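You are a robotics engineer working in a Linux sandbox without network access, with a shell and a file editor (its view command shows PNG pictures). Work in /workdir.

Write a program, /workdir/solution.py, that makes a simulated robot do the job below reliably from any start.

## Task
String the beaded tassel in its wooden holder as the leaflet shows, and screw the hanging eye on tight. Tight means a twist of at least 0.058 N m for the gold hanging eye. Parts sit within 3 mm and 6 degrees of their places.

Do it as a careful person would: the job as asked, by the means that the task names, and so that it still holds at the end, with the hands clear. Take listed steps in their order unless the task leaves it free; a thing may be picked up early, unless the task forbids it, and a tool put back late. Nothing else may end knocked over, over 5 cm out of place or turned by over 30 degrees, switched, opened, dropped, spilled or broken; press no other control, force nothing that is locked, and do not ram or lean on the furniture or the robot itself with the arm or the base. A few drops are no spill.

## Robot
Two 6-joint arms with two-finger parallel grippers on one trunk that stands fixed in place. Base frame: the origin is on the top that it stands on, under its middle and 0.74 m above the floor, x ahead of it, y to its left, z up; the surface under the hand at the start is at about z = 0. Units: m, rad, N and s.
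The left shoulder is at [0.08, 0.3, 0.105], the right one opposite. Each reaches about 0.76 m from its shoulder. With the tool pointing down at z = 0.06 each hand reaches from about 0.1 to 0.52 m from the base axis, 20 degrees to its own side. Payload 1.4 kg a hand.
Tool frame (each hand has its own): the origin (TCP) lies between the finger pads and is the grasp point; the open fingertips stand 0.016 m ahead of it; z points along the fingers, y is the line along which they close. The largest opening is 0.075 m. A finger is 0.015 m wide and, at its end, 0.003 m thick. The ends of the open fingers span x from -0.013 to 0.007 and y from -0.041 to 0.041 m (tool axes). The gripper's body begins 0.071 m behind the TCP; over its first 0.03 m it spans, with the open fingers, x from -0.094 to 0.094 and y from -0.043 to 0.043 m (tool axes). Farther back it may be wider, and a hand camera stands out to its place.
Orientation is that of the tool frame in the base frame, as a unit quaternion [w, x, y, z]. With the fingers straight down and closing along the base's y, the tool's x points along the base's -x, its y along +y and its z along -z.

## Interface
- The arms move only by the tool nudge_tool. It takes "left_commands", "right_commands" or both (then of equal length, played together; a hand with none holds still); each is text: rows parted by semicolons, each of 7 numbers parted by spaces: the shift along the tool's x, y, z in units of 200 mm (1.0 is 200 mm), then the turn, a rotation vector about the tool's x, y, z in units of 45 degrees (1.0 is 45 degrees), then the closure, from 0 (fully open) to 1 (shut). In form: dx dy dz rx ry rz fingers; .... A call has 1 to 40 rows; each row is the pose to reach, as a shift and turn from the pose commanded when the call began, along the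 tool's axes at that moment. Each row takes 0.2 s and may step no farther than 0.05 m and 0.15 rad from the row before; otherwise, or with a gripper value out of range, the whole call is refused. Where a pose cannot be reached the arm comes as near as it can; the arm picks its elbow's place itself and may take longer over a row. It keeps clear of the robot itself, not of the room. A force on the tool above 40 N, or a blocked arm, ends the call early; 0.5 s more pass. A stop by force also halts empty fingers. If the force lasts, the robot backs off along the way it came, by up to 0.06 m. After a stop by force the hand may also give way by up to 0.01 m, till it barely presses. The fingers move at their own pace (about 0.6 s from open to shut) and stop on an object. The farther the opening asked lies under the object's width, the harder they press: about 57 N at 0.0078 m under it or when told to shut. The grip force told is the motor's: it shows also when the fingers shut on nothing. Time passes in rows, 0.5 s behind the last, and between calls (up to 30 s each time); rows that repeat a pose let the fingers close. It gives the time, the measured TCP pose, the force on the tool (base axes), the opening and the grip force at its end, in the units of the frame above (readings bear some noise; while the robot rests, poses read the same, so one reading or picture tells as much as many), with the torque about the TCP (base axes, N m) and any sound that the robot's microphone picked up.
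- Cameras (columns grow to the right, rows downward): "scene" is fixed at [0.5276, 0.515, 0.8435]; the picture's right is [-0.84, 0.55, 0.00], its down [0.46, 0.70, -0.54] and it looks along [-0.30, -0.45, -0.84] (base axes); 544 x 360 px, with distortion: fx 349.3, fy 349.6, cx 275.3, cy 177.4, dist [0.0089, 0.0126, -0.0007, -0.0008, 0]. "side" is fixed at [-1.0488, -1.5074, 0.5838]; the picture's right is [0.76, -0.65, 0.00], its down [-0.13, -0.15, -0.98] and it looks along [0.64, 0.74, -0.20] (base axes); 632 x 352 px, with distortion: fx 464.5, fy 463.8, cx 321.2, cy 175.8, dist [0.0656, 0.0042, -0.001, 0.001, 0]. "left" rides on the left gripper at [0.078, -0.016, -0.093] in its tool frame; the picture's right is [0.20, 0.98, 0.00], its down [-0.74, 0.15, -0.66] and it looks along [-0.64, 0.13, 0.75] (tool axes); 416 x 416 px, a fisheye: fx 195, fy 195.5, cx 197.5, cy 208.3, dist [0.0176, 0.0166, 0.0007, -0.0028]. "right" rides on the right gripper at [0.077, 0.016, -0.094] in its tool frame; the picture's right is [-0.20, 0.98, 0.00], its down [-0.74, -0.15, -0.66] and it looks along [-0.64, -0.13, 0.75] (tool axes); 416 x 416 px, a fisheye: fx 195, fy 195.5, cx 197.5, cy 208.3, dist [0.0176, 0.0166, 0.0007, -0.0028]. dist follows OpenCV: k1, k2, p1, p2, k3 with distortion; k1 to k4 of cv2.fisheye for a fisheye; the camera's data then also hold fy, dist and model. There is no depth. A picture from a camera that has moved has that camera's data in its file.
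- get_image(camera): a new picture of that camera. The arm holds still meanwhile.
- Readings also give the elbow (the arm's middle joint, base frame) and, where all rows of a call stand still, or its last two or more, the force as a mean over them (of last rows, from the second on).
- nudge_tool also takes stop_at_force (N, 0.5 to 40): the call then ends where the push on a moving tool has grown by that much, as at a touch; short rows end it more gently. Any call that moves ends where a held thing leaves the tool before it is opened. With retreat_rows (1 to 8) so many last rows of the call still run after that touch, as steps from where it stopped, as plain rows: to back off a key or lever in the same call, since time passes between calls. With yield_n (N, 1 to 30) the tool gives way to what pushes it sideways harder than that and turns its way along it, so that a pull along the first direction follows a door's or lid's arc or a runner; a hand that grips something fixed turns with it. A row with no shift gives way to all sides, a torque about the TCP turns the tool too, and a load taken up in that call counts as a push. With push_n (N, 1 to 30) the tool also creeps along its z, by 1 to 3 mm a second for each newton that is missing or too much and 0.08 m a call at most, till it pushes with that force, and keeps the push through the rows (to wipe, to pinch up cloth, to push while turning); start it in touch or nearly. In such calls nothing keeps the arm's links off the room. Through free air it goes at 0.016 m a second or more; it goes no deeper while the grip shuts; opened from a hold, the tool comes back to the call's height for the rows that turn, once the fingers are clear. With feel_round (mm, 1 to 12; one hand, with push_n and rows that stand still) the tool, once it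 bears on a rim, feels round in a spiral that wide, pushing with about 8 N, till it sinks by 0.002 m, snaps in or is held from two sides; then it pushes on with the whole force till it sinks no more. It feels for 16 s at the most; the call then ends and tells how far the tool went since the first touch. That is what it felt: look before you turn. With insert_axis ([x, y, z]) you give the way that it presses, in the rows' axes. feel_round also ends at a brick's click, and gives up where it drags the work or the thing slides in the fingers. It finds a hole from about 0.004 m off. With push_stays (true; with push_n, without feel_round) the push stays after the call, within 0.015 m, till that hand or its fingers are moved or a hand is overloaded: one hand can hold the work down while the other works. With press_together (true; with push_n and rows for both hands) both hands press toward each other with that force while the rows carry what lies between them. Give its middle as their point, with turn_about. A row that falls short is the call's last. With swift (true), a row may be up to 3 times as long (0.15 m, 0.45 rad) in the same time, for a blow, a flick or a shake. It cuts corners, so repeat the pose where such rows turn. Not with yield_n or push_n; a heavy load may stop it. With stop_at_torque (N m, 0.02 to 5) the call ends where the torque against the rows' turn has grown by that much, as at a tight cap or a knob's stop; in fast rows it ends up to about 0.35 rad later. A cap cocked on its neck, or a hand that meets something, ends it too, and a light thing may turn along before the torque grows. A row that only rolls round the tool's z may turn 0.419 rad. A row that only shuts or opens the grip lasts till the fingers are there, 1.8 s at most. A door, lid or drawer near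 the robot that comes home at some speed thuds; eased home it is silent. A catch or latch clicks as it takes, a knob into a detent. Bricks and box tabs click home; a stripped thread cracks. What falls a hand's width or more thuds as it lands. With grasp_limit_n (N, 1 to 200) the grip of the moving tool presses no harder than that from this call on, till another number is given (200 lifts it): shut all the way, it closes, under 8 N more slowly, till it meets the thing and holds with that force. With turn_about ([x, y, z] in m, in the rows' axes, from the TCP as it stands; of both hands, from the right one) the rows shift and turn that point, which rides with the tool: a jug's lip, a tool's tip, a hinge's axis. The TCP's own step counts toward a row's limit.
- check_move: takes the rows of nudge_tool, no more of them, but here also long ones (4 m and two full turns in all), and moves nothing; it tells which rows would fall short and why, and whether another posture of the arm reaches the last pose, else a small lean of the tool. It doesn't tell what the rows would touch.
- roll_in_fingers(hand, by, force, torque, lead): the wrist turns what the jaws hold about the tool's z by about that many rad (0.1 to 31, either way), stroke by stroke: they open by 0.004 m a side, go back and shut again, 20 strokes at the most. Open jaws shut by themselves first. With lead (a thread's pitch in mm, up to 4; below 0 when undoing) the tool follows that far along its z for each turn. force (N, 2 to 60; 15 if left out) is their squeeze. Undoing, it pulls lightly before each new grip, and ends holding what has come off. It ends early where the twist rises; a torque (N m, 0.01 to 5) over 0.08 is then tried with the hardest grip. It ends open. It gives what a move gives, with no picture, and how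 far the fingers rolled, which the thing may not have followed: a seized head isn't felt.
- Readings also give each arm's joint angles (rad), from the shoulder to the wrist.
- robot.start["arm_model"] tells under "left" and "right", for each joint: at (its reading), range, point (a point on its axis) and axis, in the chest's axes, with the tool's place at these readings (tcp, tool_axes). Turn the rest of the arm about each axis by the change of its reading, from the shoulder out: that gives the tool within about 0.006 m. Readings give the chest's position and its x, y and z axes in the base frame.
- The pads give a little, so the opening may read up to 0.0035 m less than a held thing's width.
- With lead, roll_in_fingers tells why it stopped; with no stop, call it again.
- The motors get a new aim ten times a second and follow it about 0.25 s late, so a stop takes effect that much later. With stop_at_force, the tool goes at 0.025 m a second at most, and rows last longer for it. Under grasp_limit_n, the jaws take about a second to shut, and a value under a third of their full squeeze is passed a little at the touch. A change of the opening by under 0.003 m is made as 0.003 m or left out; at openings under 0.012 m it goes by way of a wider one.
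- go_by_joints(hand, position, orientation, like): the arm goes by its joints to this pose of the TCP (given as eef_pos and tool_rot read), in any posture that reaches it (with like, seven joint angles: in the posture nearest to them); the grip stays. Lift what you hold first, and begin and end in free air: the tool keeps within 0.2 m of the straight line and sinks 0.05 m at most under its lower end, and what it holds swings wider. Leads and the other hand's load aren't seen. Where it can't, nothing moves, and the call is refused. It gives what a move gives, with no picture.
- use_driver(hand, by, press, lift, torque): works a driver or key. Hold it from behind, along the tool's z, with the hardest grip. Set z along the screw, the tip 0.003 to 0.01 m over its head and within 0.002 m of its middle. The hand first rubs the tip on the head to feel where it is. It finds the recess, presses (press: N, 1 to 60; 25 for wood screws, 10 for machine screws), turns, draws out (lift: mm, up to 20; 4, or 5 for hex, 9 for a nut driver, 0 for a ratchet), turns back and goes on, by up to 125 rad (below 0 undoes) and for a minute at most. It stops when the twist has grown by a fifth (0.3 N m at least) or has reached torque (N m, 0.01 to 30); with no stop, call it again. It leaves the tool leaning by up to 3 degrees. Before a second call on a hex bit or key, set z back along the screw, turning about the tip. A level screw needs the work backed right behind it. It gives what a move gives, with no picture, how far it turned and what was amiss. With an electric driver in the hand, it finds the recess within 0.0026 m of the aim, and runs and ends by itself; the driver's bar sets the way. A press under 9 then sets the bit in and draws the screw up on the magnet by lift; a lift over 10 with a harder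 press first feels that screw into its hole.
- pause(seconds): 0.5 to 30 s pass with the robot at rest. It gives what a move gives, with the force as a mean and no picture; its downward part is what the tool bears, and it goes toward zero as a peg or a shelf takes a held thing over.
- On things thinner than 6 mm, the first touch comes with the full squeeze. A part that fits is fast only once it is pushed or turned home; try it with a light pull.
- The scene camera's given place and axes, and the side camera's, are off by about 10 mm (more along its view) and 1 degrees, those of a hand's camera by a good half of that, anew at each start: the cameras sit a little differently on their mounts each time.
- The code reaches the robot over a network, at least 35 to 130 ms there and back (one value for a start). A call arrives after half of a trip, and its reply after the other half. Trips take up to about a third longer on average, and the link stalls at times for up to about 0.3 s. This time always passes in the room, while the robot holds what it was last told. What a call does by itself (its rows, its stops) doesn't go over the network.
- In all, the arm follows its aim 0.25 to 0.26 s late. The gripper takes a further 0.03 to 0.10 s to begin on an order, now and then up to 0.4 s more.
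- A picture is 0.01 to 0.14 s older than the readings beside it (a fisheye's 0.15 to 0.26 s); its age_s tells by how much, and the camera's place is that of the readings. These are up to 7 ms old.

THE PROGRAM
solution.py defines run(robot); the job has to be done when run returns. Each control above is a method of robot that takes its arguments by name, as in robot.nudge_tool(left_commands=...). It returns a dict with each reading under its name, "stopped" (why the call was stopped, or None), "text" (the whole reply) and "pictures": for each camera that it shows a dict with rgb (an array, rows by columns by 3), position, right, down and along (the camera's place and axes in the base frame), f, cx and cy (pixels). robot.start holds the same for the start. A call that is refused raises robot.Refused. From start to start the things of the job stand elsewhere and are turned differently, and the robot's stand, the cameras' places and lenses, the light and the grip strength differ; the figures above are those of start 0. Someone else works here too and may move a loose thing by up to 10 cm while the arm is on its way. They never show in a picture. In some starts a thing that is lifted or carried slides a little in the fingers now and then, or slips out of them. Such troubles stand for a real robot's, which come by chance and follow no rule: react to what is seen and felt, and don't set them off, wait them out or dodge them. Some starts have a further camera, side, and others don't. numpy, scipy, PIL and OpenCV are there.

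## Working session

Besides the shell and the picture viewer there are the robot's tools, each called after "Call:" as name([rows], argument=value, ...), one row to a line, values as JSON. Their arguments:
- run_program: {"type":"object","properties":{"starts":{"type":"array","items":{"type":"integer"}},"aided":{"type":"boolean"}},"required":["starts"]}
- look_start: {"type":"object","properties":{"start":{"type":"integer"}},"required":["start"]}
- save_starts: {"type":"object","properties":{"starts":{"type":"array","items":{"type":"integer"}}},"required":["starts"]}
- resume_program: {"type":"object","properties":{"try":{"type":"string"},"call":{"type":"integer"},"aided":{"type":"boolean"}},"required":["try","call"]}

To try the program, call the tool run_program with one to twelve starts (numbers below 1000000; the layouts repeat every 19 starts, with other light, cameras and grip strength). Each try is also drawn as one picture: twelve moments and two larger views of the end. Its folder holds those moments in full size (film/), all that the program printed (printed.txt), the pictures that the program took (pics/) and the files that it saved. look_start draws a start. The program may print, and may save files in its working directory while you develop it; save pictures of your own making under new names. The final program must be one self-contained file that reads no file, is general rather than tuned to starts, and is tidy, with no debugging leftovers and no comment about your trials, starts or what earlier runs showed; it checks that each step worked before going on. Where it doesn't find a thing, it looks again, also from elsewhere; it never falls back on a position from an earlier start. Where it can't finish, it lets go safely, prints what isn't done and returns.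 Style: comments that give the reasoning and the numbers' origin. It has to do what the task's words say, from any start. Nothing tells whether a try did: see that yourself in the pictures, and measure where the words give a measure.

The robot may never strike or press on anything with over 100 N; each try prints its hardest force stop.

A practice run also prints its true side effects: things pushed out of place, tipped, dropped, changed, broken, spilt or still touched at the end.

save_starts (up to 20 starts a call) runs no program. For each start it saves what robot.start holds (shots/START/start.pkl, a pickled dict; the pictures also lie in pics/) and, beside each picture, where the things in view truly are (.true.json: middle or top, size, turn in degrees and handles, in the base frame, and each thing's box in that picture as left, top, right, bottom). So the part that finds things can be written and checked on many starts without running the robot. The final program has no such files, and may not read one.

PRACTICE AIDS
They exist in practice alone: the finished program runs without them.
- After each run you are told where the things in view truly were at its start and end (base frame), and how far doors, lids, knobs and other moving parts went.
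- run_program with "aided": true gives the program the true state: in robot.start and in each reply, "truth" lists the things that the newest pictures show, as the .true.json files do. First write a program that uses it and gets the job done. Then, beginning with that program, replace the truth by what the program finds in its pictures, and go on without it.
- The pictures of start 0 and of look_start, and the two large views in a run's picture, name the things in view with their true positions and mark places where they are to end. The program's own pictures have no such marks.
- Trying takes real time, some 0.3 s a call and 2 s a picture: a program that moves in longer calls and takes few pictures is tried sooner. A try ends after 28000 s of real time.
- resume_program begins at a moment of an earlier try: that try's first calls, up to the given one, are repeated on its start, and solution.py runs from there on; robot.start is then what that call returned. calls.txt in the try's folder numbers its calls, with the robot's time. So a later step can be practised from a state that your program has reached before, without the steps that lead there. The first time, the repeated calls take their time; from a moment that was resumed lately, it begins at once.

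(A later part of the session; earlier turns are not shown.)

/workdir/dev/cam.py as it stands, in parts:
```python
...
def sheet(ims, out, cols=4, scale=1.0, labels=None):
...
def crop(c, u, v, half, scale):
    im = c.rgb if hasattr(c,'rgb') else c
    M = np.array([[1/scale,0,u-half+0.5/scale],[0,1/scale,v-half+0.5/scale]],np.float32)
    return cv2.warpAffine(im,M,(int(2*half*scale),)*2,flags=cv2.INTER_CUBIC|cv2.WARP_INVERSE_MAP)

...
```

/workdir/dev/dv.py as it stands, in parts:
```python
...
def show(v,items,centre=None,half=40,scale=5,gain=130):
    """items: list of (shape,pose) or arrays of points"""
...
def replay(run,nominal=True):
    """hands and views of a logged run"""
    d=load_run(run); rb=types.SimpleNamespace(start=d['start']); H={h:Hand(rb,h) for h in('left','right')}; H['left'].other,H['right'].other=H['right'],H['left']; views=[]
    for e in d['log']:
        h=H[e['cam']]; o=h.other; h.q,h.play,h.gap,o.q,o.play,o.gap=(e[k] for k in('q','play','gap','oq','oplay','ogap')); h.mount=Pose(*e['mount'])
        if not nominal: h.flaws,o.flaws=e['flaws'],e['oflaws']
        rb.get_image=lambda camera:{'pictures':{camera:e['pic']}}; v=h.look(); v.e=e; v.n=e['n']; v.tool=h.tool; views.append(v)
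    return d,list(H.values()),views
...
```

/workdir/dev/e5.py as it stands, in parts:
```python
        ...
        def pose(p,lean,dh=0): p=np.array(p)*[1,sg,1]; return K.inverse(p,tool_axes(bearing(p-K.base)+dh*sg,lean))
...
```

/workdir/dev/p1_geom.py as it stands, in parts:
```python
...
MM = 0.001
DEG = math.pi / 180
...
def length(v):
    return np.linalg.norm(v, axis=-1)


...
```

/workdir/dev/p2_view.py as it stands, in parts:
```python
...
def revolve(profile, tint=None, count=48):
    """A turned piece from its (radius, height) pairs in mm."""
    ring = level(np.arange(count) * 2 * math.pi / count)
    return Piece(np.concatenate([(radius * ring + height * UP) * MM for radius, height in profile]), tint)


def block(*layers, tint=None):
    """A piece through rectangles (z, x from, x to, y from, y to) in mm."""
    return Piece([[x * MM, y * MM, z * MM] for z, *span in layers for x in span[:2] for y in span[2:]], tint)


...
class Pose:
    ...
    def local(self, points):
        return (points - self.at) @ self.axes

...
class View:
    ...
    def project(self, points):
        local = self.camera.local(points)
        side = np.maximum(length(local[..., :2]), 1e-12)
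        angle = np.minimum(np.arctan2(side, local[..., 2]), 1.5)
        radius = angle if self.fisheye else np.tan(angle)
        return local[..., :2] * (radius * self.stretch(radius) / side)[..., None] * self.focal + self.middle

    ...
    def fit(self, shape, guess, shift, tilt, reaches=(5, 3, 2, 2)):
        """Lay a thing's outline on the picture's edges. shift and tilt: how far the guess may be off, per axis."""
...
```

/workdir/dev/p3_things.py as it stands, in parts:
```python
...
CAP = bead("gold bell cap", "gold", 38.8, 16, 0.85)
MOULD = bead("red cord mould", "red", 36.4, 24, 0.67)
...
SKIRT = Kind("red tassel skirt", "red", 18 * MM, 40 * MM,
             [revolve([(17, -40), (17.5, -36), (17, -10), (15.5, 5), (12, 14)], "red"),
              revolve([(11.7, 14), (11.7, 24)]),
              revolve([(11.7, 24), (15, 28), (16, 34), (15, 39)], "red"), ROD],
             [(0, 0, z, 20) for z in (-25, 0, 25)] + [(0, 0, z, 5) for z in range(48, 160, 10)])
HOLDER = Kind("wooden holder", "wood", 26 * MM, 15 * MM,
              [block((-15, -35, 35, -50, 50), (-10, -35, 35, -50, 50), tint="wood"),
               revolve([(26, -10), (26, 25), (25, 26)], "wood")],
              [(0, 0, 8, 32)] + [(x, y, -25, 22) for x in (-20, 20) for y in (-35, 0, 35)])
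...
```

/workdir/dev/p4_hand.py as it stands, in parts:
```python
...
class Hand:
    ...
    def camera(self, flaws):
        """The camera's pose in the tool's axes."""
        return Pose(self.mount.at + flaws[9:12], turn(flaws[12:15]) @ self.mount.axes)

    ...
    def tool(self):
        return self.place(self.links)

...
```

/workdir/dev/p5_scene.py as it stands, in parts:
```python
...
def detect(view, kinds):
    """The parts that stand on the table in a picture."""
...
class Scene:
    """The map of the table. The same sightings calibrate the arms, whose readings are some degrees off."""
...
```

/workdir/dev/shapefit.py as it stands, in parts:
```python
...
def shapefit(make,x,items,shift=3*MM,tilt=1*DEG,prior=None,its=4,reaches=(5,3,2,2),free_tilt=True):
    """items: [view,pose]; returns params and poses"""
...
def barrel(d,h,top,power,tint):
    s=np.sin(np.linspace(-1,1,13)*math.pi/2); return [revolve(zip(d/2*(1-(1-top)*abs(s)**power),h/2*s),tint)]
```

```bash
cd /workdir/dev; cat cam.py shapefit.py mk.sh; ls ../runs/012_start0 ../runs/012_start0/film; cat ../runs/012_start0/printed.txt | cut -c1-220
```

```text
from kin import *
import json, pickle, glob
from PIL import Image

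class Cam:
    def __init__(s, d, rgb=None):
        s.rgb = d.get('rgb') if rgb is None else rgb
        s.p = np.array(d['position'], float)
        R = np.array([d['right'], d['down'], d['along']], float).T
        u, _, v = np.linalg.svd(R); s.R = u @ v
        s.K = np.array([[d['f'], 0, d['cx']], [0, d.get('fy', d['f']), d['cy']], [0, 0, 1.]])
        s.dist = np.array(d['dist'], float); s.fish = d['model'] == 'fisheye'
    def project(s, P):
        X = (np.asarray(P, float) - s.p) @ s.R
        if s.fish:
            r = np.hypot(X[..., 0], X[..., 1]); t = np.arctan2(r, X[..., 2]); k = s.dist
            td = t * (1 + k[0] * t**2 + k[1] * t**4 + k[2] * t**6 + k[3] * t**8)
            xy = X[..., :2] * (td / np.maximum(r, 1e-12))[..., None]
        else:
            xy = X[..., :2] / X[..., 2:]; r2 = (xy**2).sum(-1, keepdims=True); k = s.dist
            xy = xy * (1 + k[0] * r2 + k[1] * r2**2)
        return xy * [s.K[0, 0], s.K[1, 1]] + s.K[:2, 2]
    def ray(s, uv):
        xy = (np.asarray(uv, float) - s.K[:2, 2]) / [s.K[0, 0], s.K[1, 1]]
        r = np.maximum(np.hypot(xy[..., 0], xy[..., 1]), 1e-12); k = s.dist; t = r.copy()
        for _ in range(8):
            t = r / ((1 + k[0] * t**2 + k[1] * t**4 + k[2] * t**6 + k[3] * t**8) if s.fish else (1 + k[0] * t**2 + k[1] * t**4))
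        if not s.fish: t = np.arctan(t)
        X = np.concatenate([xy * (np.sin(t) / r)[..., None], np.cos(t)[..., None]], -1)
        return X @ s.R.T
    def on_plane(s, uv, z):
        d = s.ray(uv); return s.p + d * ((z - s.p[2]) / d[..., 2])[..., None]

def load(path):
    path = path[:-4] if path.endswith('.png') else path
    return Cam(json.load(open(path + '.json')), np.array(Image.open(path + '.png').convert('RGB')))

def sheet(ims, out, cols=4, scale=1.0, labels=None):
    ims = [np.array(Image.open(i).convert('RGB')) if isinstance(i, str) else i for i in ims]
    ims = [cv2.resize(np.ascontiguousarray(i), None, fx=scale, fy=scale, interpolation=cv2.INTER_CUBIC if scale > 1 else cv2.INTER_AREA) for i in ims]
    h = max(i.shape[0] for i in ims); w = max(i.shape[1] for i in ims); cols=min(cols,len(ims))
    W = np.zeros((h * ((len(ims) + cols - 1) // cols), w * cols, 3), np.uint8)
    for k, i in enumerate(ims):
        if i.ndim==2: i=np.repeat(i[...,None],3,2)
        y, x = h * (k // cols), w * (k % cols); W[y:y + i.shape[0], x:x + i.shape[1]] = i
        if labels: cv2.putText(W, str(labels[k]), (x + 2, y + 12), 0, 0.42, (255, 255, 0), 1, cv2.LINE_AA)
    Image.fromarray(W).save(out)

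def crop(c, u, v, half, scale):
    im = c.rgb if hasattr(c,'rgb') else c
    M = np.array([[1/scale,0,u-half+0.5/scale],[0,1/scale,v-half+0.5/scale]],np.float32)
    return cv2.warpAffine(im,M,(int(2*half*scale),)*2,flags=cv2.INTER_CUBIC|cv2.WARP_INVERSE_MAP)

def virtual(c, d, up, half, n=400):
    """pinhole view along d; half = tan of half angle"""
    d=unit(d); r=unit(np.cross(d,up)); dn=np.cross(d,r)
    g=np.linspace(-half,half,n); X,Y=np.meshgrid(g,g)
    uv=c.project(c.p+d+X[...,None]*r+Y[...,None]*dn).astype(np.float32)
    return cv2.remap(c.rgb,uv[...,0],uv[...,1],cv2.INTER_CUBIC)

def plot(series, w=260, h=200, title='', ylim=None):
    im=np.full((h,w,3),255,np.uint8); cols=[(200,0,0),(0,130,0),(0,0,220),(200,120,0),(130,0,160),(0,150,150)]
    xs=np.concatenate([np.asarray(s[0],float) for s in series]); ys=np.concatenate([np.asarray(s[1],float) for s in series])
    x0,x1=xs.min(),xs.max(); y0,y1=ylim or (ys.min(),ys.max())
    f=lambda x,y:np.stack([10+(np.asarray(x)-x0)/(x1-x0+1e-12)*(w-20),h-8-(np.asarray(y)-y0)/(y1-y0+1e-12)*(h-28)],-1).round().astype(np.int32)
    cv2.polylines(im,[f([x0,x1],[0,0])],False,(180,180,180))
    for s,c in zip(series,cols): cv2.polylines(im,[f(*s)],False,c,1,cv2.LINE_AA)
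    cv2.putText(im,f'{title} [{y0:.3g},{y1:.3g}]',(2,12),0,0.4,(0,0,0),1,cv2.LINE_AA); return im
from dv import *
from scipy.spatial import cKDTree
def shapefit(make,x,items,shift=3*MM,tilt=1*DEG,prior=None,its=4,reaches=(5,3,2,2),free_tilt=True):
    """items: [view,pose]; returns params and poses"""
    x=np.array(x,float); x0=x.copy(); prior=np.ones(len(x))*3 if prior is None else np.array(prior,float); G=[p for v,p in items]; poses=[v.fit(make(x),p,shift,tilt,reaches).pose for v,p in items]
    for it in range(its):
        E=[]
        for (v,_),p in zip(items,poses):
            M,N,T=v.outline(make(x),p); ok=v.visible(p(M)); M,N,T=M[ok],N[ok],T[ok]; px=v.project(p(M)); keep=[]
            for t in set(T):
                o=T==t; off,st=v.edges(v.tint(t),px[o],N[o],2.5 if it<2 else 1.5); keep.append((px[o]+N[o]*off[:,None])[st>0.3*np.percentile(st,75)])
            E.append(np.concatenate(keep))
        def one(k,sh,d):
            v=items[k][0]; p=Pose(poses[k].at+d[:3]*MM,turn(d[3:]*DEG)@poses[k].axes); M,N,T=v.outline(sh,p); px=v.project(p(M)); i=cKDTree(px).query(E[k])[1]
            return np.r_[((E[k]-px[i])*N[i]).sum(1)/0.4,(p.at-G[k].at)/shift,turn_vector(p.axes@G[k].axes.T)/tilt]
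        n=len(x); sh=make(x); r0=[one(k,sh,np.zeros(6)) for k in range(len(items))]; r=np.concatenate(r0); J=np.zeros((len(r),n+6*len(items))); 
        for j in range(n):
            h=0.02*prior[j]; s2=make(x+h*np.eye(n)[j]); J[:,j]=(np.concatenate([one(k,s2,np.zeros(6)) for k in range(len(items))])-r)/h
        a=0; isedge=[]
        for k in range(len(items)):
            for j in range(6): J[a:a+len(r0[k]),n+6*k+j]=(one(k,sh,0.05*np.eye(6)[j])-r0[k])/0.05
            a+=len(r0[k]); isedge+=[1]*(len(r0[k])-6)+[0]*6
        isedge=np.array(isedge); d=np.zeros(J.shape[1]); Pm=np.diag(np.r_[prior**-2.,np.zeros(6*len(items))])
        for _ in range(6):
            w=1/(1+isedge*(r+J@d)**2/1.5); A=J.T*w@J+Pm; d=-np.linalg.solve(A,J.T*w@r+Pm@np.r_[x-x0,np.zeros(6*len(items))])
        x+=d[:n]; poses=[Pose(p.at+d[n+6*k:][:3]*MM,turn(d[n+6*k:][3:6]*DEG)@p.axes) for k,p in enumerate(poses)]
    print('  x',x,'+-',np.sqrt(np.diag(np.linalg.inv(A)))[:n],'mad px %.2f'%(np.median(abs(r[isedge>0]))*0.4))
    return x,poses
def barrel(d,h,top,power,tint):
    s=np.sin(np.linspace(-1,1,13)*math.pi/2); return [revolve(zip(d/2*(1-(1-top)*abs(s)**power),h/2*s),tint)]
#!/bin/bash
cd /workdir/dev; cat "$@" > ../solution.py; python3 -m py_compile ../solution.py
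../runs/012_start0:
calls.txt
film
film.png
log.pkl
pics
printed.txt
solution.py

../runs/012_start0/film:
00_0s.png
01_18s.png
02_29s.png
03_51s.png
04_70s.png
05_88s.png
06_104s.png
07_124s.png
08_148s.png
09_177s.png
10_202s.png
11_226s.png
red tassel skirt left cost 0.08 heading 10 lean 20
  seen-map [-0.45 -0.33  0.  ]
  miss [ 0.25 -0.37 -2.18]
  seen-map [-0.16  0.15  0.  ]
  miss [ 0.82  0.53 -0.27]
  gap 3.5 18.0 [ 33.12   0.52 113.64]
  in hand 3.5 0.8702290076335878 0.6683673469387755 [ 34.54  -0.16 108.39] [-2.03 -0.88] TRUE [0.459, 0.393, 0.157] tilt 0 yaw 91.0
  watcher 50.0 50.0 0.11 0.9999482380782205 -0.7677880214234978
True
    [46] l load 0.75/0.62 [-0.75  0.42] fixed 0.99/0.85 [1.08 0.23] d [  3.21  -1.97 -14.77] tip [318.34  54.98  42.89]
    [47] r load 0.96/0.71 [3.89 3.23] fixed 0.76/1.00 [-0.65 -0.01] d [  3.13   1.17 -11.21] tip [321.34  54.23  42.97]
   way [  1.2   -0.52 -10.82] tilt [-0.    0.31] [-0.23  0.19] TRUE [0.315, 0.05, 0.152] tilt 1 yaw 41.0 TRUE [0.315, 0.05, 0.152] tilt 1 yaw 41.0
   moved [ 0.93 -0.11  1.83]
    [53] l load 0.83/0.61 [-1.05  0.19] fixed 1.00/0.84 [0.62 0.32] d [  2.13  -1.2  -12.37] tip [319.24  55.51  42.67]
    [54] r load 0.96/0.72 [3.94 3.45] fixed 0.76/1.00 [-0.58 -0.13] d [ 2.39  2.83 -8.45] tip [321.61  54.45  42.83]
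   way [-0.1   0.65 -7.93] tilt [-0.33  0.11] [-0.25  0.07] TRUE [0.316, 0.048, 0.149] tilt 1 yaw 36.0 TRUE [0.316, 0.048, 0.149] tilt 1 yaw 36.0
   lowered 18 [ 0.34  0.04 -0.54] [ 3.2 -1.5  1. ]
    [56] l load 0.68/0.62 [ 0.16 -1.25] fixed 1.00/0.87 [0.89 0.32] d [ 3.8  -3.09  7.36] tip [320.48  55.31  43.19]
    [57] r load 0.77/0.75 [-0.86 -0.8 ] fixed 0.86/0.87 [-0.52 -0.02] d [ 0.58  1.35 12.58] tip [320.    53.04  43.63]
   way [-0.73  0.19 12.8 ] tilt [-0.63 -0.66] [-0.06  0.23] TRUE [0.316, 0.048, 0.131] tilt 1 yaw 36.0 TRUE [0.316, 0.048, 0.131] tilt 1 yaw 36.0
   lowered 28 [-1.03  1.15  4.4 ] [ 2.  -1.3  3.6]
    [59] l load 0.70/0.62 [-0.73 -0.36] fixed 1.00/0.85 [0.56 0.3 ] d [ 4.2  -3.03 29.64] tip [320.4   55.53  43.19]
    [60] r load 0.66/0.74 [0.48 0.61] fixed 0.85/0.88 [-0.54  0.01] d [ 0.95  0.02 34.93] tip [319.92  53.13  43.59]
   way [ 0.52 -0.39 34.95] tilt [-0.62 -0.36] [-0.15  0.21] TRUE [0.315, 0.049, 0.107] tilt 1 yaw 36.0 TRUE [0.315, 0.049, 0.107] tilt 1 yaw 36.0
TRUE [0.316, 0.051, 0.107] tilt 0 yaw 36.0
gold bell cap left cost 0.11 heading -70 lean 25
  seen-map [-0.14  0.36  0.  ]
  miss [-0.61  3.1  -4.46]
  seen-map [-0.66  0.22  0.  ]
  miss [0.44 1.66 2.78]
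  gap 38.8 14.9 [-0.26  2.36 13.73]
  in hand 38.8 0.7611940298507462 0.8271604938271605 [-1.48  0.43 14.72] [ 1.68 -3.09] TRUE [0.209, -0.207, 0.051] tilt 0 yaw -32.0
  watcher 50.0 59.99999999999999 0.11 0.9999988889954807 -0.5833766362884263
  watcher 50.0 40.0 0.14 0.9999988889954807 -0.4759975133398665
  watcher 40.0 59.99999999999999 0.11 0.9845478119554479 -0.4674068246832632
  watcher 50.0 50.0 0.14 0.9999988889954807 -0.4597247509429626
True
    [82] l load 0.77/0.81 [ 2.56 -0.17] fixed 0.95/0.93 [0.77 0.21] d [  5.2    4.53 -10.34] tip [322.48  56.31 202.96]
    [83] r load 0.00/0.00 [0.13 0.08] fixed 0.00/0.00 [0. 0.] d [  2.63  -1.15 -11.88] tip [318.84  54.51 203.  ]
   way [  5.55   4.31 -11.34] tilt [ 2.41 -0.13] [0.53 0.32] TRUE [0.311, 0.046, 0.224] tilt 0 yaw -2.0 TRUE [0.316, 0.051, 0.107] tilt 0 yaw 36.0
   moved [ 0.14  0.19 -0.36]
    [86] l load 0.71/0.80 [ 2.17 -1.38] fixed 0.99/0.87 [0.68 0.34] d [-0.65 -0.68 -2.03] tip [321.9   56.15 202.97]
    [87] r load 0.00/0.00 [-0.14 -0.11] fixed 0.00/0.00 [0. 0.] d [-3.07 -5.65 -3.18] tip [318.84  54.51 203.  ]
   way [-0.35 -0.9  -2.81] tilt [ 2.   -1.25] [0.51 0.41] TRUE [0.318, 0.051, 0.216] tilt 0 yaw -3.0 TRUE [0.316, 0.051, 0.107] tilt 0 yaw 36.0
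   moved [ 0.48 -1.59 -3.24]
    [92] l load 0.74/0.84 [ 3.97 -1.92] fixed 0.91/0.85 [0.66 0.2 ] d [-0.06 -0.06  0.27] tip [321.7   55.27 202.98]
    [93] r load 0.00/0.00 [0.59 0.07] fixed 0.00/0.00 [0. 0.] d [-3.2  -3.17 -0.14] tip [318.84  54.51 203.  ]
   way [-0.53  0.22 -0.  ] tilt [ 3.76 -1.74] [0.46 0.29] TRUE [0.318, 0.049, 0.212] tilt 0 yaw -1.0 TRUE [0.317, 0.05, 0.107] tilt 0 yaw 36.0
   moved [ 0.11 -0.27  0.7 ]
    [98] l load 0.63/0.83 [ 4.06 -2.58] fixed 0.95/0.88 [0.79 0.34] d [ 0.68 -0.08 -3.58] tip [321.92  55.48 202.97]
    [99] r load 0.00/0.00 [0.79 0.11] fixed 0.00/0.00 [0. 0.] d [-2.78 -3.11 -3.83] tip [318.84  54.51 203.  ]
   way [ 0.05  0.28 -3.77] tilt [ 3.85 -2.33] [0.58 0.43] TRUE [0.318, 0.049, 0.216] tilt 1 yaw -1.0 TRUE [0.316, 0.051, 0.107] tilt 0 yaw 36.0
   lowered 10 [ 0.65 -0.04 -0.01] [ 2.1 -1.2  1.8]
    [101] l load 0.77/0.81 [ 3.53 -0.89] fixed 0.95/0.81 [0.78 0.16] d [-0.91  0.49  7.01] tip [322.12  55.06 202.97]
    [102] r load 0.00/0.00 [0.92 0.05] fixed 0.00/0.00 [0. 0.] d [-3.38 -3.1   5.96] tip [318.84  54.51 203.  ]
   way [-0.97  0.51  6.4 ] tilt [ 3.37 -0.79] [0.53 0.28] TRUE [0.318, 0.048, 0.206] tilt 1 yaw -1.0 TRUE [0.317, 0.05, 0.107] tilt 1 yaw 36.0
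   lowered 54 [ 0.57 -0.17 -0.03] [ 1.  -2.4  1.7]
    [104] l load 0.72/0.83 [ 4.06 -1.71] fixed 0.83/0.72 [ 2.89 -1.05] d [ 7.2  -4.   59.67] tip [329.79  51.14 202.61]
    [105] r load 0.00/0.00 [0.84 0.11] fixed 0.00/0.00 [0. 0.] d [-3.97 -2.9  59.58] tip [318.84  54.51 203.  ]
   way [ 2.55 -1.2  59.75] tilt [ 3.87 -1.56] [ 1.72 -0.37] TRUE [0.318, 0.048, 0.153] tilt 1 yaw -1.0 TRUE [0.317, 0.049, 0.107] tilt 1 yaw 36.0
TRUE [0.316, 0.05, 0.094] tilt 0 yaw 4.0 TRUE [0.317, 0.05, 0.107] tilt 0 yaw 36.0
red cord mould right cost 0.22 heading 10 lean 30
  seen-map [ 0.45  0.01 -0.  ]
  miss [-0.02 -2.56  0.35]
  seen-map [ 0.48 -0.43 -0.  ]
  miss [ 0.53 -2.35 -0.32]
  gap 35.2 12.5 [-0.78  1.56 11.18]
  in hand 35.2 0.984375 0.7441860465116279 [-0.06  0.34 10.55] [4.71 0.07] TRUE [0.361, -0.241, 0.054] tilt 1 yaw 19.0
  watcher -40.0 59.99999999999999 0.11 0.9999723765060238 -0.5774522847514535
True
    [126] l load 0.94/0.75 [-1.5   2.77] fixed 0.99/1.00 [0.26 0.01] d [ -2.68  -0.33 -17.35] tip [319.99  54.76 199.54]
    [127] r load 0.81/0.73 [5.1  3.94] fixed 0.93/1.00 [0.12 0.26] d [  2.68   2.65 -12.61] tip [320.62  54.53 202.89]
   way [  0.18   0.01 -12.23] tilt [3.71 3.57] [0.04 0.17] TRUE [0.318, 0.051, 0.226] tilt 1 yaw 60.0 TRUE [0.317, 0.05, 0.107] tilt 0 yaw 36.0
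   moved [-0.12 -0.12 -3.04]
    [129] l load 0.91/0.73 [-2.42  5.64] fixed 0.96/1.00 [0.31 0.45] d [-2.83  1.33 -1.97] tip [319.87  56.08 202.99]
    [130] r load 0.85/0.73 [5.44 3.77] fixed 0.91/0.85 [0.24 0.25] d [2.87 2.   0.03] tip [321.27  54.19 202.99]
   way [ 0.07 -0.45 -0.61] tilt [3.54 4.2 ] [0.39 0.39] TRUE [0.318, 0.052, 0.214] tilt 1 yaw 60.0 TRUE [0.317, 0.051, 0.107] tilt 0 yaw 36.0
   moved [-0.14 -0.11 -2.72]
    [134] l load 0.94/0.73 [-1.23  7.21] fixed 0.98/1.00 [0.3  0.07] d [-2.31  1.6  -5.1 ] tip [320.08  55.02 201.06]
    [135] r load 0.81/0.73 [4.2  4.78] fixed 0.91/0.85 [0.52 0.05] d [2.75 3.14 0.33] tip [321.42  54.53 202.98]
   way [-0.36  0.42 -4.65] tilt [2.73 5.56] [ 0.44 -0.01] TRUE [0.318, 0.05, 0.214] tilt 1 yaw 60.0 TRUE [0.317, 0.05, 0.107] tilt 0 yaw 36.0
   moved [0.05 0.17 2.32]
    [140] l load 0.94/0.75 [-2.32  5.42] fixed 0.99/1.00 [0.36 0.18] d [-2.56  1.12 -4.5 ] tip [320.36  55.39 200.54]
    [141] r load 0.81/0.73 [4.99 3.93] fixed 0.91/0.85 [0.49 0.2 ] d [ 3.18  3.   -0.4 ] tip [321.16  55.04 202.99]
   way [-0.41 -0.18 -4.13] tilt [3.11 4.37] [0.43 0.15] TRUE [0.318, 0.051, 0.214] tilt 1 yaw 60.0 TRUE [0.317, 0.051, 0.107] tilt 0 yaw 36.0
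   lowered 10 [ 0.42  0.27 -0.07] [2.8 3.9 2.3]
    [143] l load 0.91/0.73 [-0.22  3.95] fixed 0.99/0.88 [0.29 0.52] d [-2.82  1.67  7.96] tip [319.97  56.51 202.98]
    [144] r load 0.87/0.73 [4.03 4.11] fixed 0.92/0.76 [0.49 0.16] d [ 2.46  2.42 10.09] tip [321.43  54.85 202.98]
   way [-0.2   0.09  9.34] tilt [2.92 3.87] [0.62 0.3 ] TRUE [0.319, 0.051, 0.204] tilt 1 yaw 60.0 TRUE [0.317, 0.051, 0.107] tilt 0 yaw 36.0
   lowered 51 [-0.79  0.54 -0.02] [1.8 2.6 1.5]
    [146] l load 0.94/0.69 [2.51 2.29] fixed 1.00/0.35 [0.56 0.92] d [-0.43  1.74 58.56] tip [320.49  57.17 202.97]
    [147] r load 0.63/0.73 [3.61 2.74] fixed 0.82/0.58 [2.59 2.76] d [11.95 10.6  60.01] tip [330.09  63.78 202.38]
   way [ 1.26  1.07 59.73] tilt [3.07 2.4 ] [0.94 1.24] TRUE [0.318, 0.052, 0.154] tilt 1 yaw 60.0 TRUE [0.317, 0.051, 0.107] tilt 1 yaw 36.0
TRUE [0.317, 0.051, 0.114] tilt 0 yaw 63.0 TRUE [0.317, 0.05, 0.107] tilt 0 yaw 36.0
```

View /workdir/runs/012_start0/film.png

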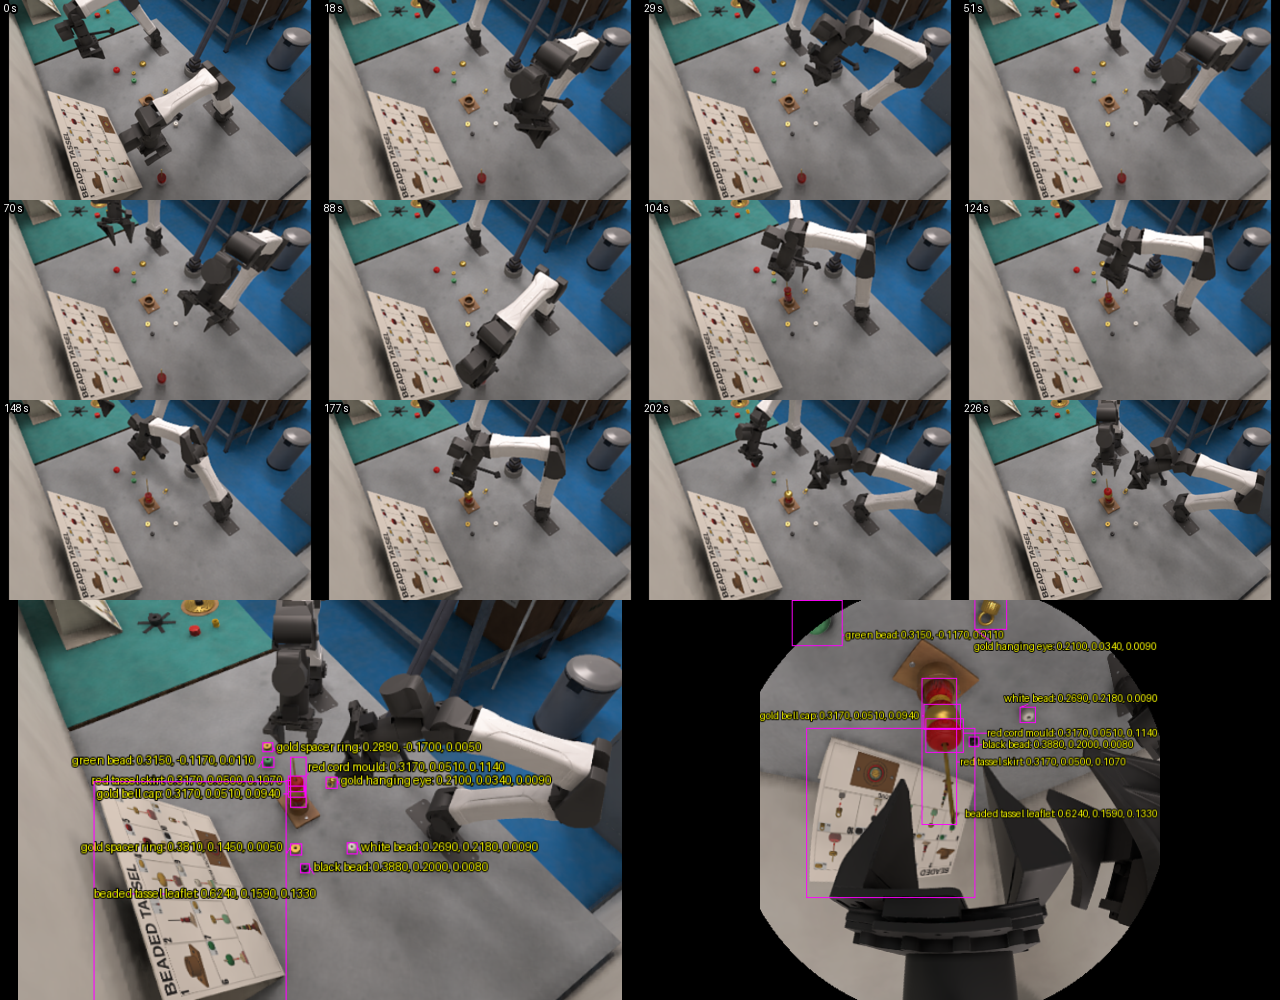

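```bash
cd /workdir/dev; ls ../start0/pics ../shots | head -40; python3 - <<'E'
from dv import *
d,H,V=replay('012',nominal=False)
print([ (v.n,v.hand.name[0]) for v in V])
print(d['start']['truth'][0])
print([k for k in d['start']])
sheet([v.e['pic']['rgb'] for v in V if v.n in (46,47,82,98,104,126,127,143)],'/workdir/v/a.png',cols=4)
E
```

```text
../shots:
0
1
10
11
12
13
14
15
16
17
18
2
3
4
5
6
7
8
9

../start0/pics:
000_left.json
000_left.png
000_right.json
000_right.png
000_scene.json
000_scene.png
000_side.json
000_side.png
[(6, 'l'), (8, 'l'), (10, 'l'), (12, 'l'), (14, 'l'), (16, 'l'), (19, 'r'), (21, 'r'), (23, 'r'), (25, 'r'), (27, 'r'), (29, 'r'), (34, 'l'), (36, 'l'), (40, 'l'), (46, 'l'), (47, 'r'), (53, 'l'), (54, 'r'), (56, 'l'), (57, 'r'), (59, 'l'), (60, 'r'), (63, 'l'), (69, 'l'), (71, 'l'), (75, 'l'), (82, 'l'), (83, 'r'), (86, 'l'), (87, 'r'), (92, 'l'), (93, 'r'), (98, 'l'), (99, 'r'), (101, 'l'), (102, 'r'), (104, 'l'), (105, 'r'), (108, 'l'), (114, 'r'), (116, 'r'), (120, 'r'), (126, 'l'), (127, 'r'), (129, 'l'), (130, 'r'), (134, 'l'), (135, 'r'), (140, 'l'), (141, 'r'), (143, 'l'), (144, 'r'), (146, 'l'), (147, 'r'), (150, 'r')]
{'name': 'red tassel skirt', 'centre': [0.459, 0.392, 0.099], 'size': [0.036, 0.036, 0.198], 'yaw': 91.0, 'tilt': 0, 'foot_top_z': [0.0, 0.198]}
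['stopped', 'text', 'time', 'left_eef_pos', 'left_tool_rot', 'left_force', 'left_torque', 'left_finger_gap', 'left_finger_force', 'left_joint angles', 'left_elbow', 'right_eef_pos', 'right_tool_rot', 'right_force', 'right_torque', 'right_finger_gap', 'right_finger_force', 'right_joint angles', 'right_elbow', 'chest position', 'chest axes', 'truth', 'pictures', 'arm_model']
```

View /workdir/v/a.png

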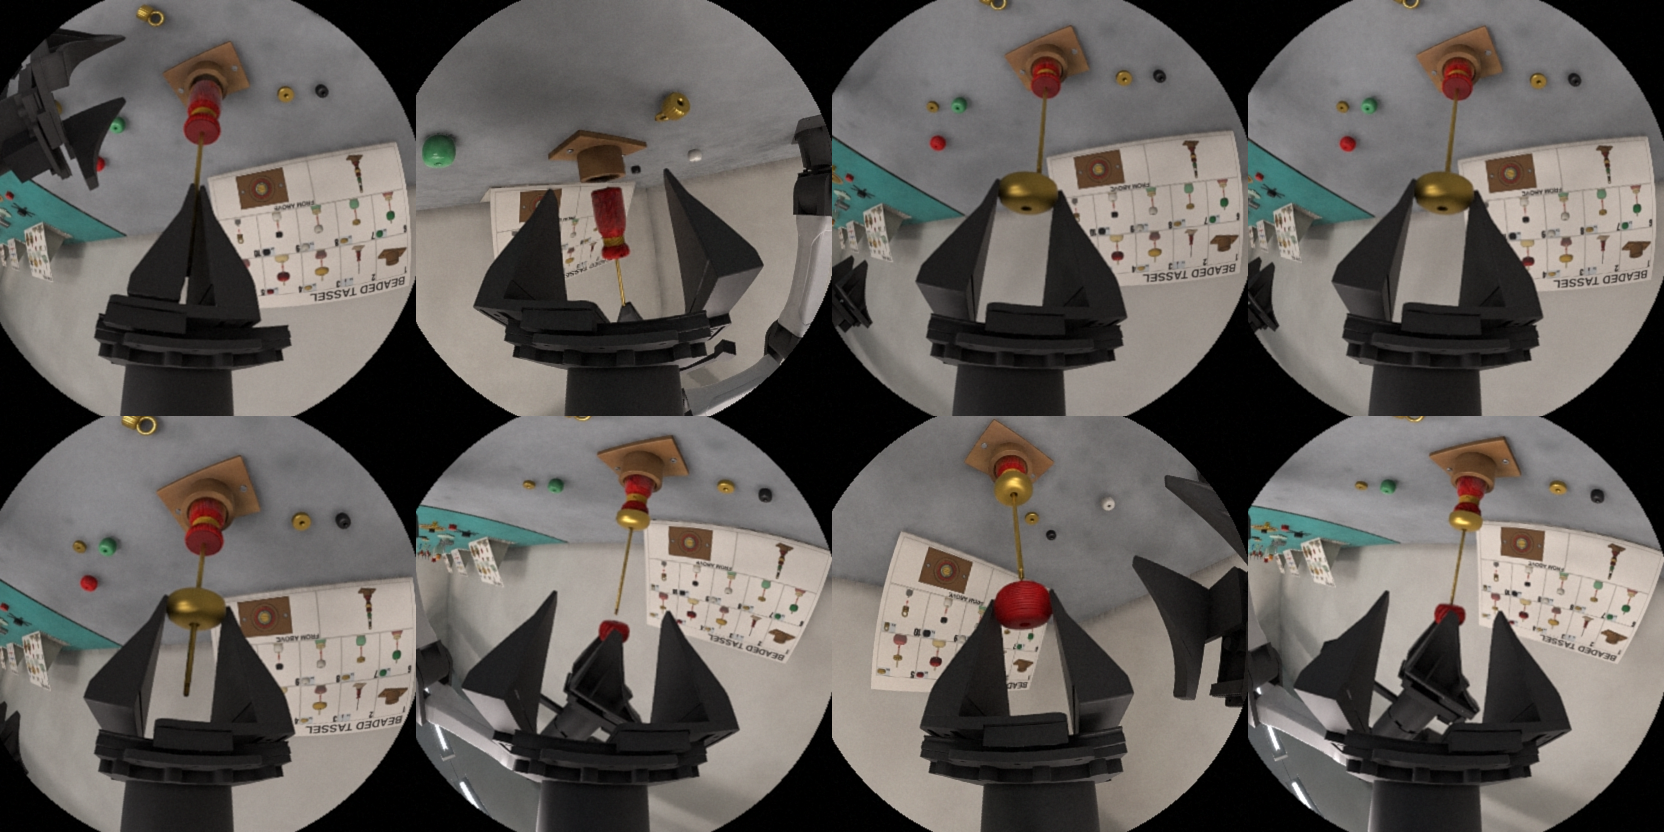

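```bash
cd /workdir/dev; python3 - <<'E'
from shapefit import *
d,H,V=replay('012',nominal=False)
for t in d['start']['truth']: print(t)
v={x.n:x for x in V}
ims=[crop(v[n].e['pic']['rgb'],*v[n].project(np.array(p)),h,520/2/h) for n,p,h in ((47,[.32,.055,.06],70),(54,[.32,.055,.09],70),(34,[.459,.392,.08],80),(126,[.32,.055,.2],30),(127,[.32,.055,.2],35),(104,[.32,.055,.19],35))]
sheet(ims,'/workdir/v/a.png',cols=3)
E
```

```text
{'name': 'red tassel skirt', 'centre': [0.459, 0.392, 0.099], 'size': [0.036, 0.036, 0.198], 'yaw': 91.0, 'tilt': 0, 'foot_top_z': [0.0, 0.198]}
{'name': 'gold bell cap', 'centre': [0.211, -0.203, 0.008], 'size': [0.04, 0.04, 0.016], 'yaw': -31.0, 'tilt': 0, 'foot_top_z': [0.0, 0.016]}
{'name': 'red cord mould', 'centre': [0.362, -0.237, 0.012], 'size': [0.036, 0.036, 0.024], 'yaw': 18.0, 'tilt': 0, 'foot_top_z': [0.0, 0.024]}
{'name': 'gold spacer ring', 'centre': [0.289, -0.17, 0.005], 'size': [0.024, 0.024, 0.009], 'yaw': 154.0, 'tilt': 0, 'foot_top_z': [0.0, 0.009]}
{'name': 'green bead', 'centre': [0.315, -0.117, 0.011], 'size': [0.029, 0.029, 0.021], 'yaw': 65.0, 'tilt': 0, 'foot_top_z': [0.0, 0.021]}
{'name': 'gold spacer ring', 'centre': [0.381, 0.145, 0.005], 'size': [0.024, 0.024, 0.009], 'yaw': -40.0, 'tilt': 0, 'foot_top_z': [0.0, 0.009]}
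{'name': 'white bead', 'centre': [0.269, 0.218, 0.009], 'size': [0.024, 0.024, 0.018], 'yaw': -179.0, 'tilt': 0, 'foot_top_z': [0.0, 0.018]}
{'name': 'black bead', 'centre': [0.388, 0.2, 0.008], 'size': [0.02, 0.02, 0.015], 'yaw': 169.0, 'tilt': 0, 'foot_top_z': [0.0, 0.015]}
{'name': 'gold hanging eye', 'centre': [0.21, 0.034, 0.009], 'size': [0.021, 0.019, 0.032], 'yaw': 117.0, 'tilt': 90, 'foot_top_z': [-0.002, 0.021]}
{'name': 'beaded tassel leaflet', 'centre': [0.624, 0.159, 0.133], 'size': [0.42, 0.193, 0.265], 'yaw': -92.0, 'tilt': 0, 'foot_top_z': [0.0, 0.265]}
```

View /workdir/v/a.png

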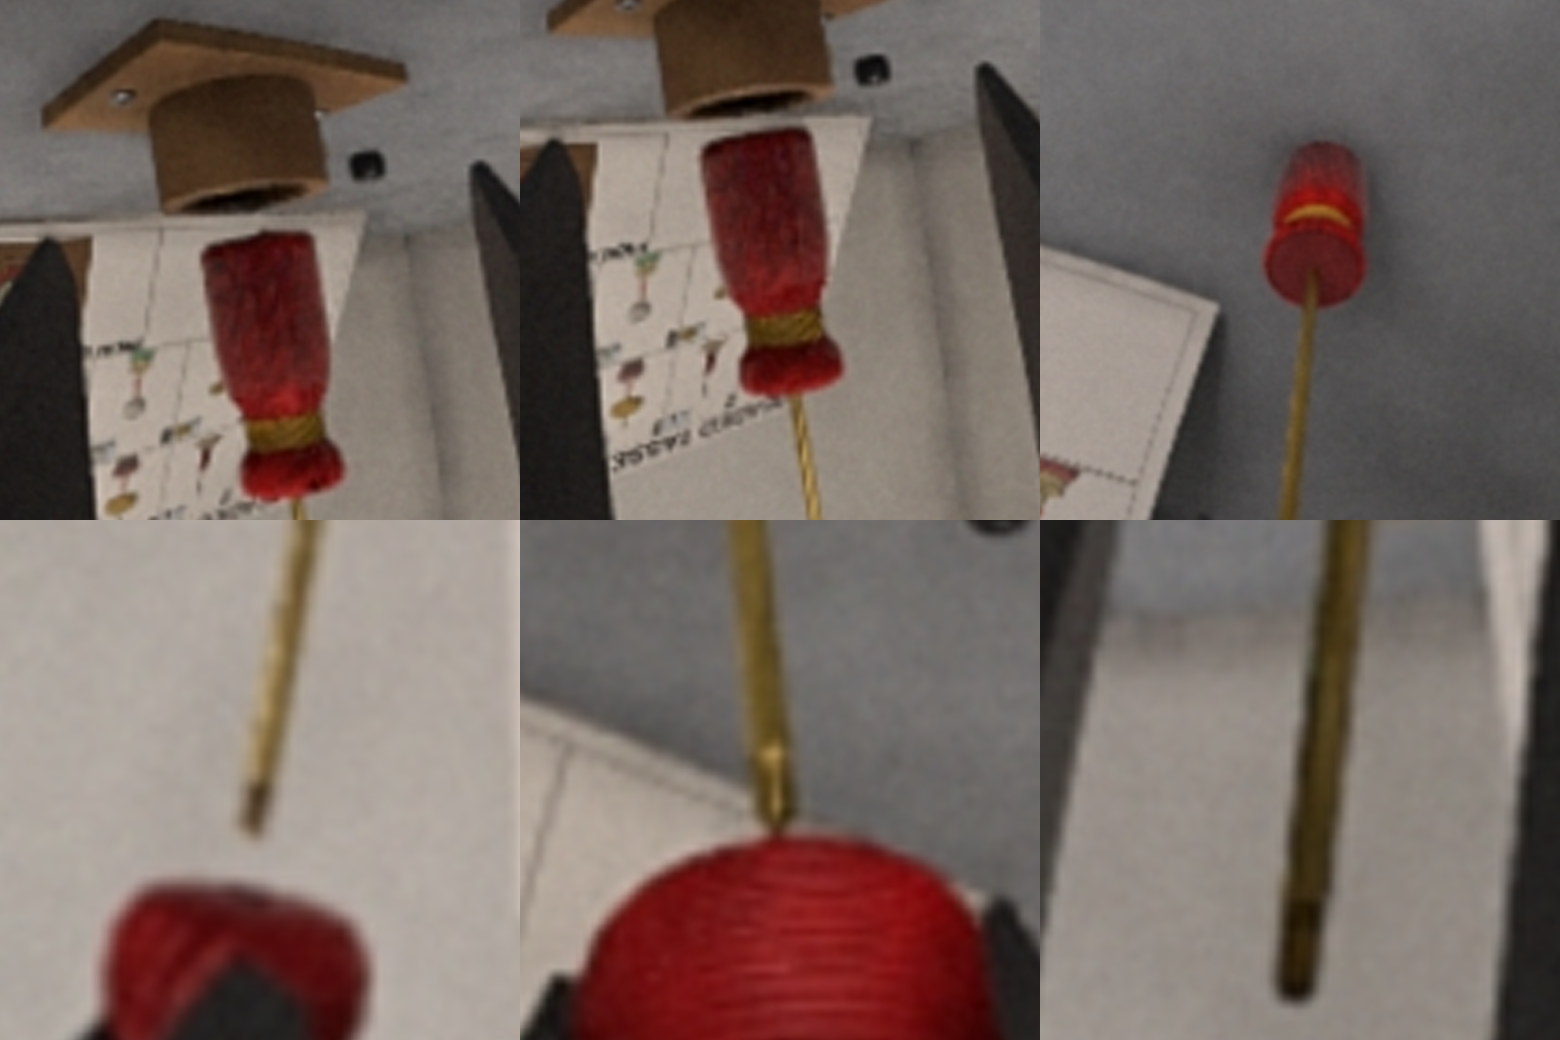

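```bash
cd /workdir/dev; cat > t_e.py <<'E'
from shapefit import *
d,H,V=replay('012',nominal=False); v={x.n:x for x in V}
def holder(x):
    a,b,t,r,h=x
    return [block((-15,-a,a,-b,b),(-15+t,-a,a,-b,b),tint='wood'),revolve([(r,-15+t),(r,h-16),(r-1,h-15)],'wood')]
sc=Scene(H)
items=[]
for x in V:
    if x.n<56:
        for s in detect(x,[HOLDER]):
            if s.worth>.5 and length(s.pose.at)<.33: items.append([x,x.camera@s.pose])
print([i[0].n for i in items])
x,P=shapefit(holder,[35,50,8,26,43],items,prior=[2,.01,3,2,3],shift=4*MM,tilt=1.5*DEG)
print(np.array([p.at for p in P]).T*1e3)
def skirt(x):
    r0,r1,r2,r3,z1,rc,z2,h0,h1,h2,top=x
    return [revolve([(r0-1,-40),(r0,-38),(r1,-15),(r2,2),(r3,9),(rc,z1)],'red'),revolve([(rc,z1),(rc,z2)]),revolve([(rc,z2),(h0,z2+4),(h1,33),(h2,top)],'red'),revolve([(2,top),(2,158)],'gold',count=16)]
items=[[v[34],Pose(np.array([.461,.393,.04]))]]
items=[]
for x in V[:14]:
    for s in detect(x,[SKIRT]):
        if s.worth>.5: items.append([x,x.camera@s.pose])
for n,z in((46,.097),(47,.094),(53,.095),(54,.091)):
    items.append([v[n],v[n].fit(SKIRT.shape,Pose(np.array([.318,.054,z])),3*MM,2*DEG,(8,5,3,2)).pose])
print([i[0].n for i in items])
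x,P=shapefit(skirt,[17.5,17,16,14,14,11.7,24,15,16,15,38],items,prior=[2,2,2,2,2,2,2,2,2,2,.01],shift=4*MM,tilt=1.5*DEG)
print(np.array([p.at for p in P]).T*1e3)
sheet([show(i[0],[(skirt(x),p)],half=45,scale=5) for i,p in zip(items,P)][-6:],'/workdir/v/a.png',cols=3)
E
python3 t_e.py
```

```text
[46, 53]
  x [34.38 50.    6.53 25.1  47.58] +- [0.25 0.01 1.44 0.83 1.73] mad px 0.09
[[317.26 318.38]
 [ 54.74  55.2 ]
 [ 16.48  16.07]]
[6, 8, 12, 34, 46, 47, 53, 54]
  x [17.61 17.51 16.65 14.76 12.69 12.25 24.14 14.23 17.26 15.69 38.  ] +- [0.12 0.1  0.09 0.19 0.96 0.09 0.99 0.81 0.07 0.12 0.01] mad px 0.19
[[458.51 453.91 450.98 463.96 318.39 321.63 319.98 321.96]
 [370.73 376.58 400.24 398.59  54.83  55.9   54.21  53.99]
 [ 30.18  15.07  11.2   36.21  91.19  94.41  88.69  91.3 ]]
```

View /workdir/v/a.png

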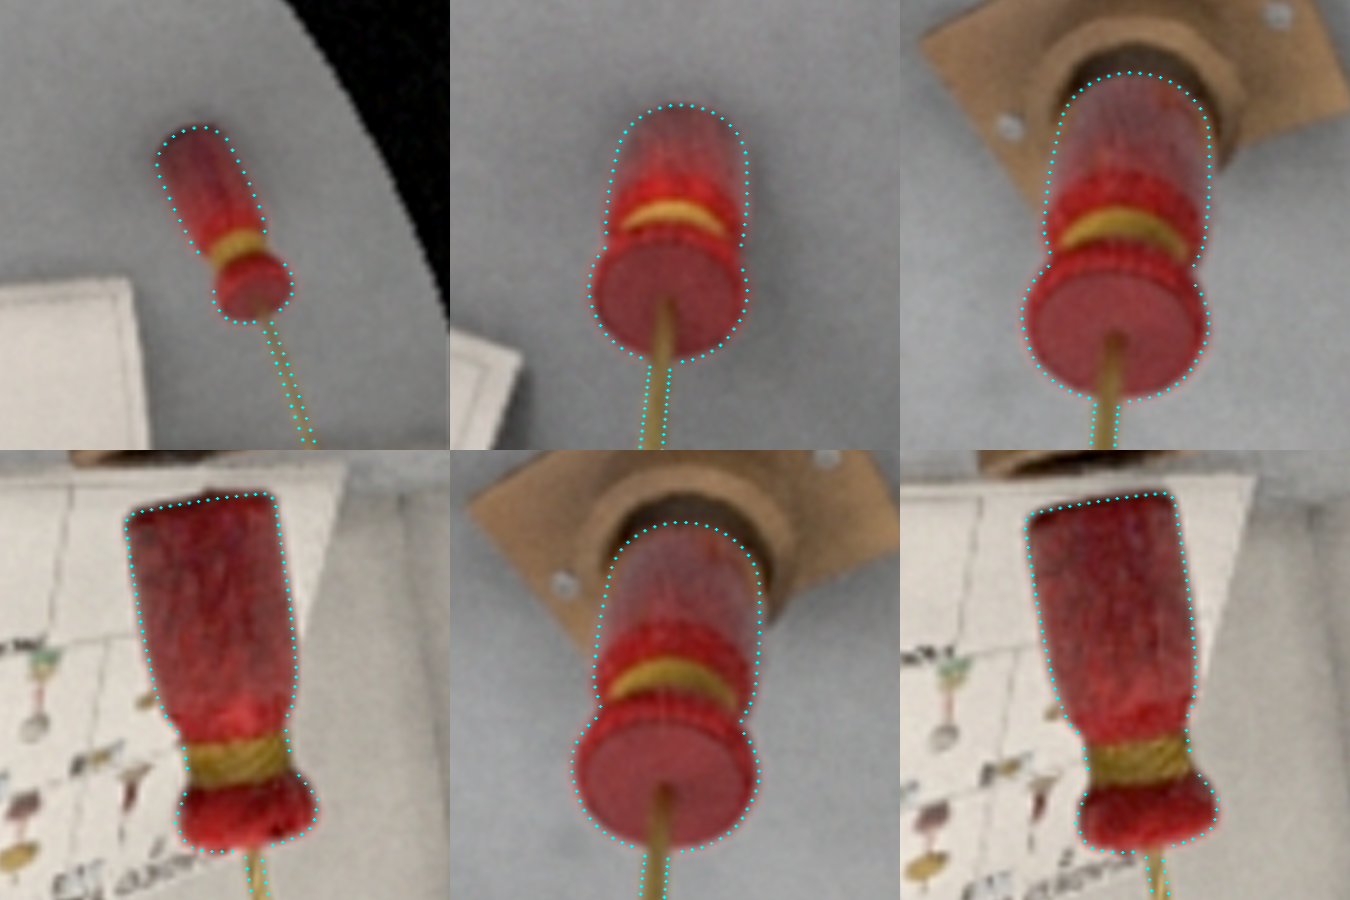

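```bash
cd /workdir/dev; cat > t_e.py <<'E'
from shapefit import *
d,H,V=replay('012',nominal=False); v={x.n:x for x in V}
def holder(x):
    a,b,t,r,h=x
    return [block((-15,-a,a,-b,b),(-15+t,-a,a,-b,b),tint='wood'),revolve([(r,-15+t),(r,h-16),(r-1,h-15)],'wood')]
items=[[v[n],Pose(np.array([.319,.055,.015]))] for n in (46,47,53,54,57,63,82,104,126,127)]
x,P=shapefit(holder,[35,50,8,26,45],items,prior=[2,.01,3,2,3],shift=4*MM,tilt=1.5*DEG,reaches=(8,5,3,2))
print(np.array([p.at for p in P]).T*1e3)
ims=[show(i[0],[(holder(x),p)],half=55,scale=4) for i,p in zip(items,P)][1::3]
for kind,hand,ns,x0 in((CAP,0,(75,82,86,98,101),[38.8,16,.85,3]),(MOULD,1,(120,127,130,144,126,134,143),[36.4,24,.67,3])):
    items=[]
    for n in ns:
        w=v[n]; own=w.hand is H[hand]; tool=w.blockers[0 if own else 1][0]
        items.append([w,Pose(tool([0,0,.012]))])
    x,P=shapefit(lambda x:barrel(*x,kind.tint),x0,items,prior=[.3,1,.1,1],shift=4*MM,tilt=.7*DEG,reaches=(8,5,3,2))
    print(np.array([i[0].blockers[0 if i[0].hand is H[hand] else 1][0].local(p.at) for i,p in zip(items,P)]).T*1e3)
    ims+=[show(i[0],[(barrel(*x,kind.tint),p)],half=40,scale=5.5) for i,p in zip(items,P)][0::2][:3]
sheet(ims,'/workdir/v/a.png',cols=3)
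E
python3 t_e.py
```

```text
  x [34.42 50.    7.31 27.   40.05] +- [0.08 0.01 0.14 0.07 0.15] mad px 0.10
[[317.57 322.8  318.71 322.55 322.93 321.66 319.71 320.97 324.32 320.2 ]
 [ 54.8   55.44  55.21  55.19  55.36  53.5   55.71  54.55  50.15  53.39]
 [ 15.12  15.27  14.84  15.39  15.23  12.4   14.22  14.4   13.12  15.6 ]]
  x [38.89 16.93  0.69  2.98] +- [0.26 0.33 0.01 0.09] mad px 0.40
[[ 0.64  0.99  1.19  0.68  0.98]
 [-0.55 -0.69 -0.68 -0.66 -0.7 ]
 [12.2  11.73 11.46 12.27 11.76]]
  x [36.27 20.49  0.76  2.85] +- [0.22 0.22 0.01 0.13] mad px 0.12
[[ 1.26  0.83  0.64  0.6  -5.   -5.67 -5.02]
 [ 0.74  0.65  0.56  0.47 -2.94 -4.09 -4.28]
 [ 8.4   9.34  9.67  9.76 12.2  10.36 12.17]]
```

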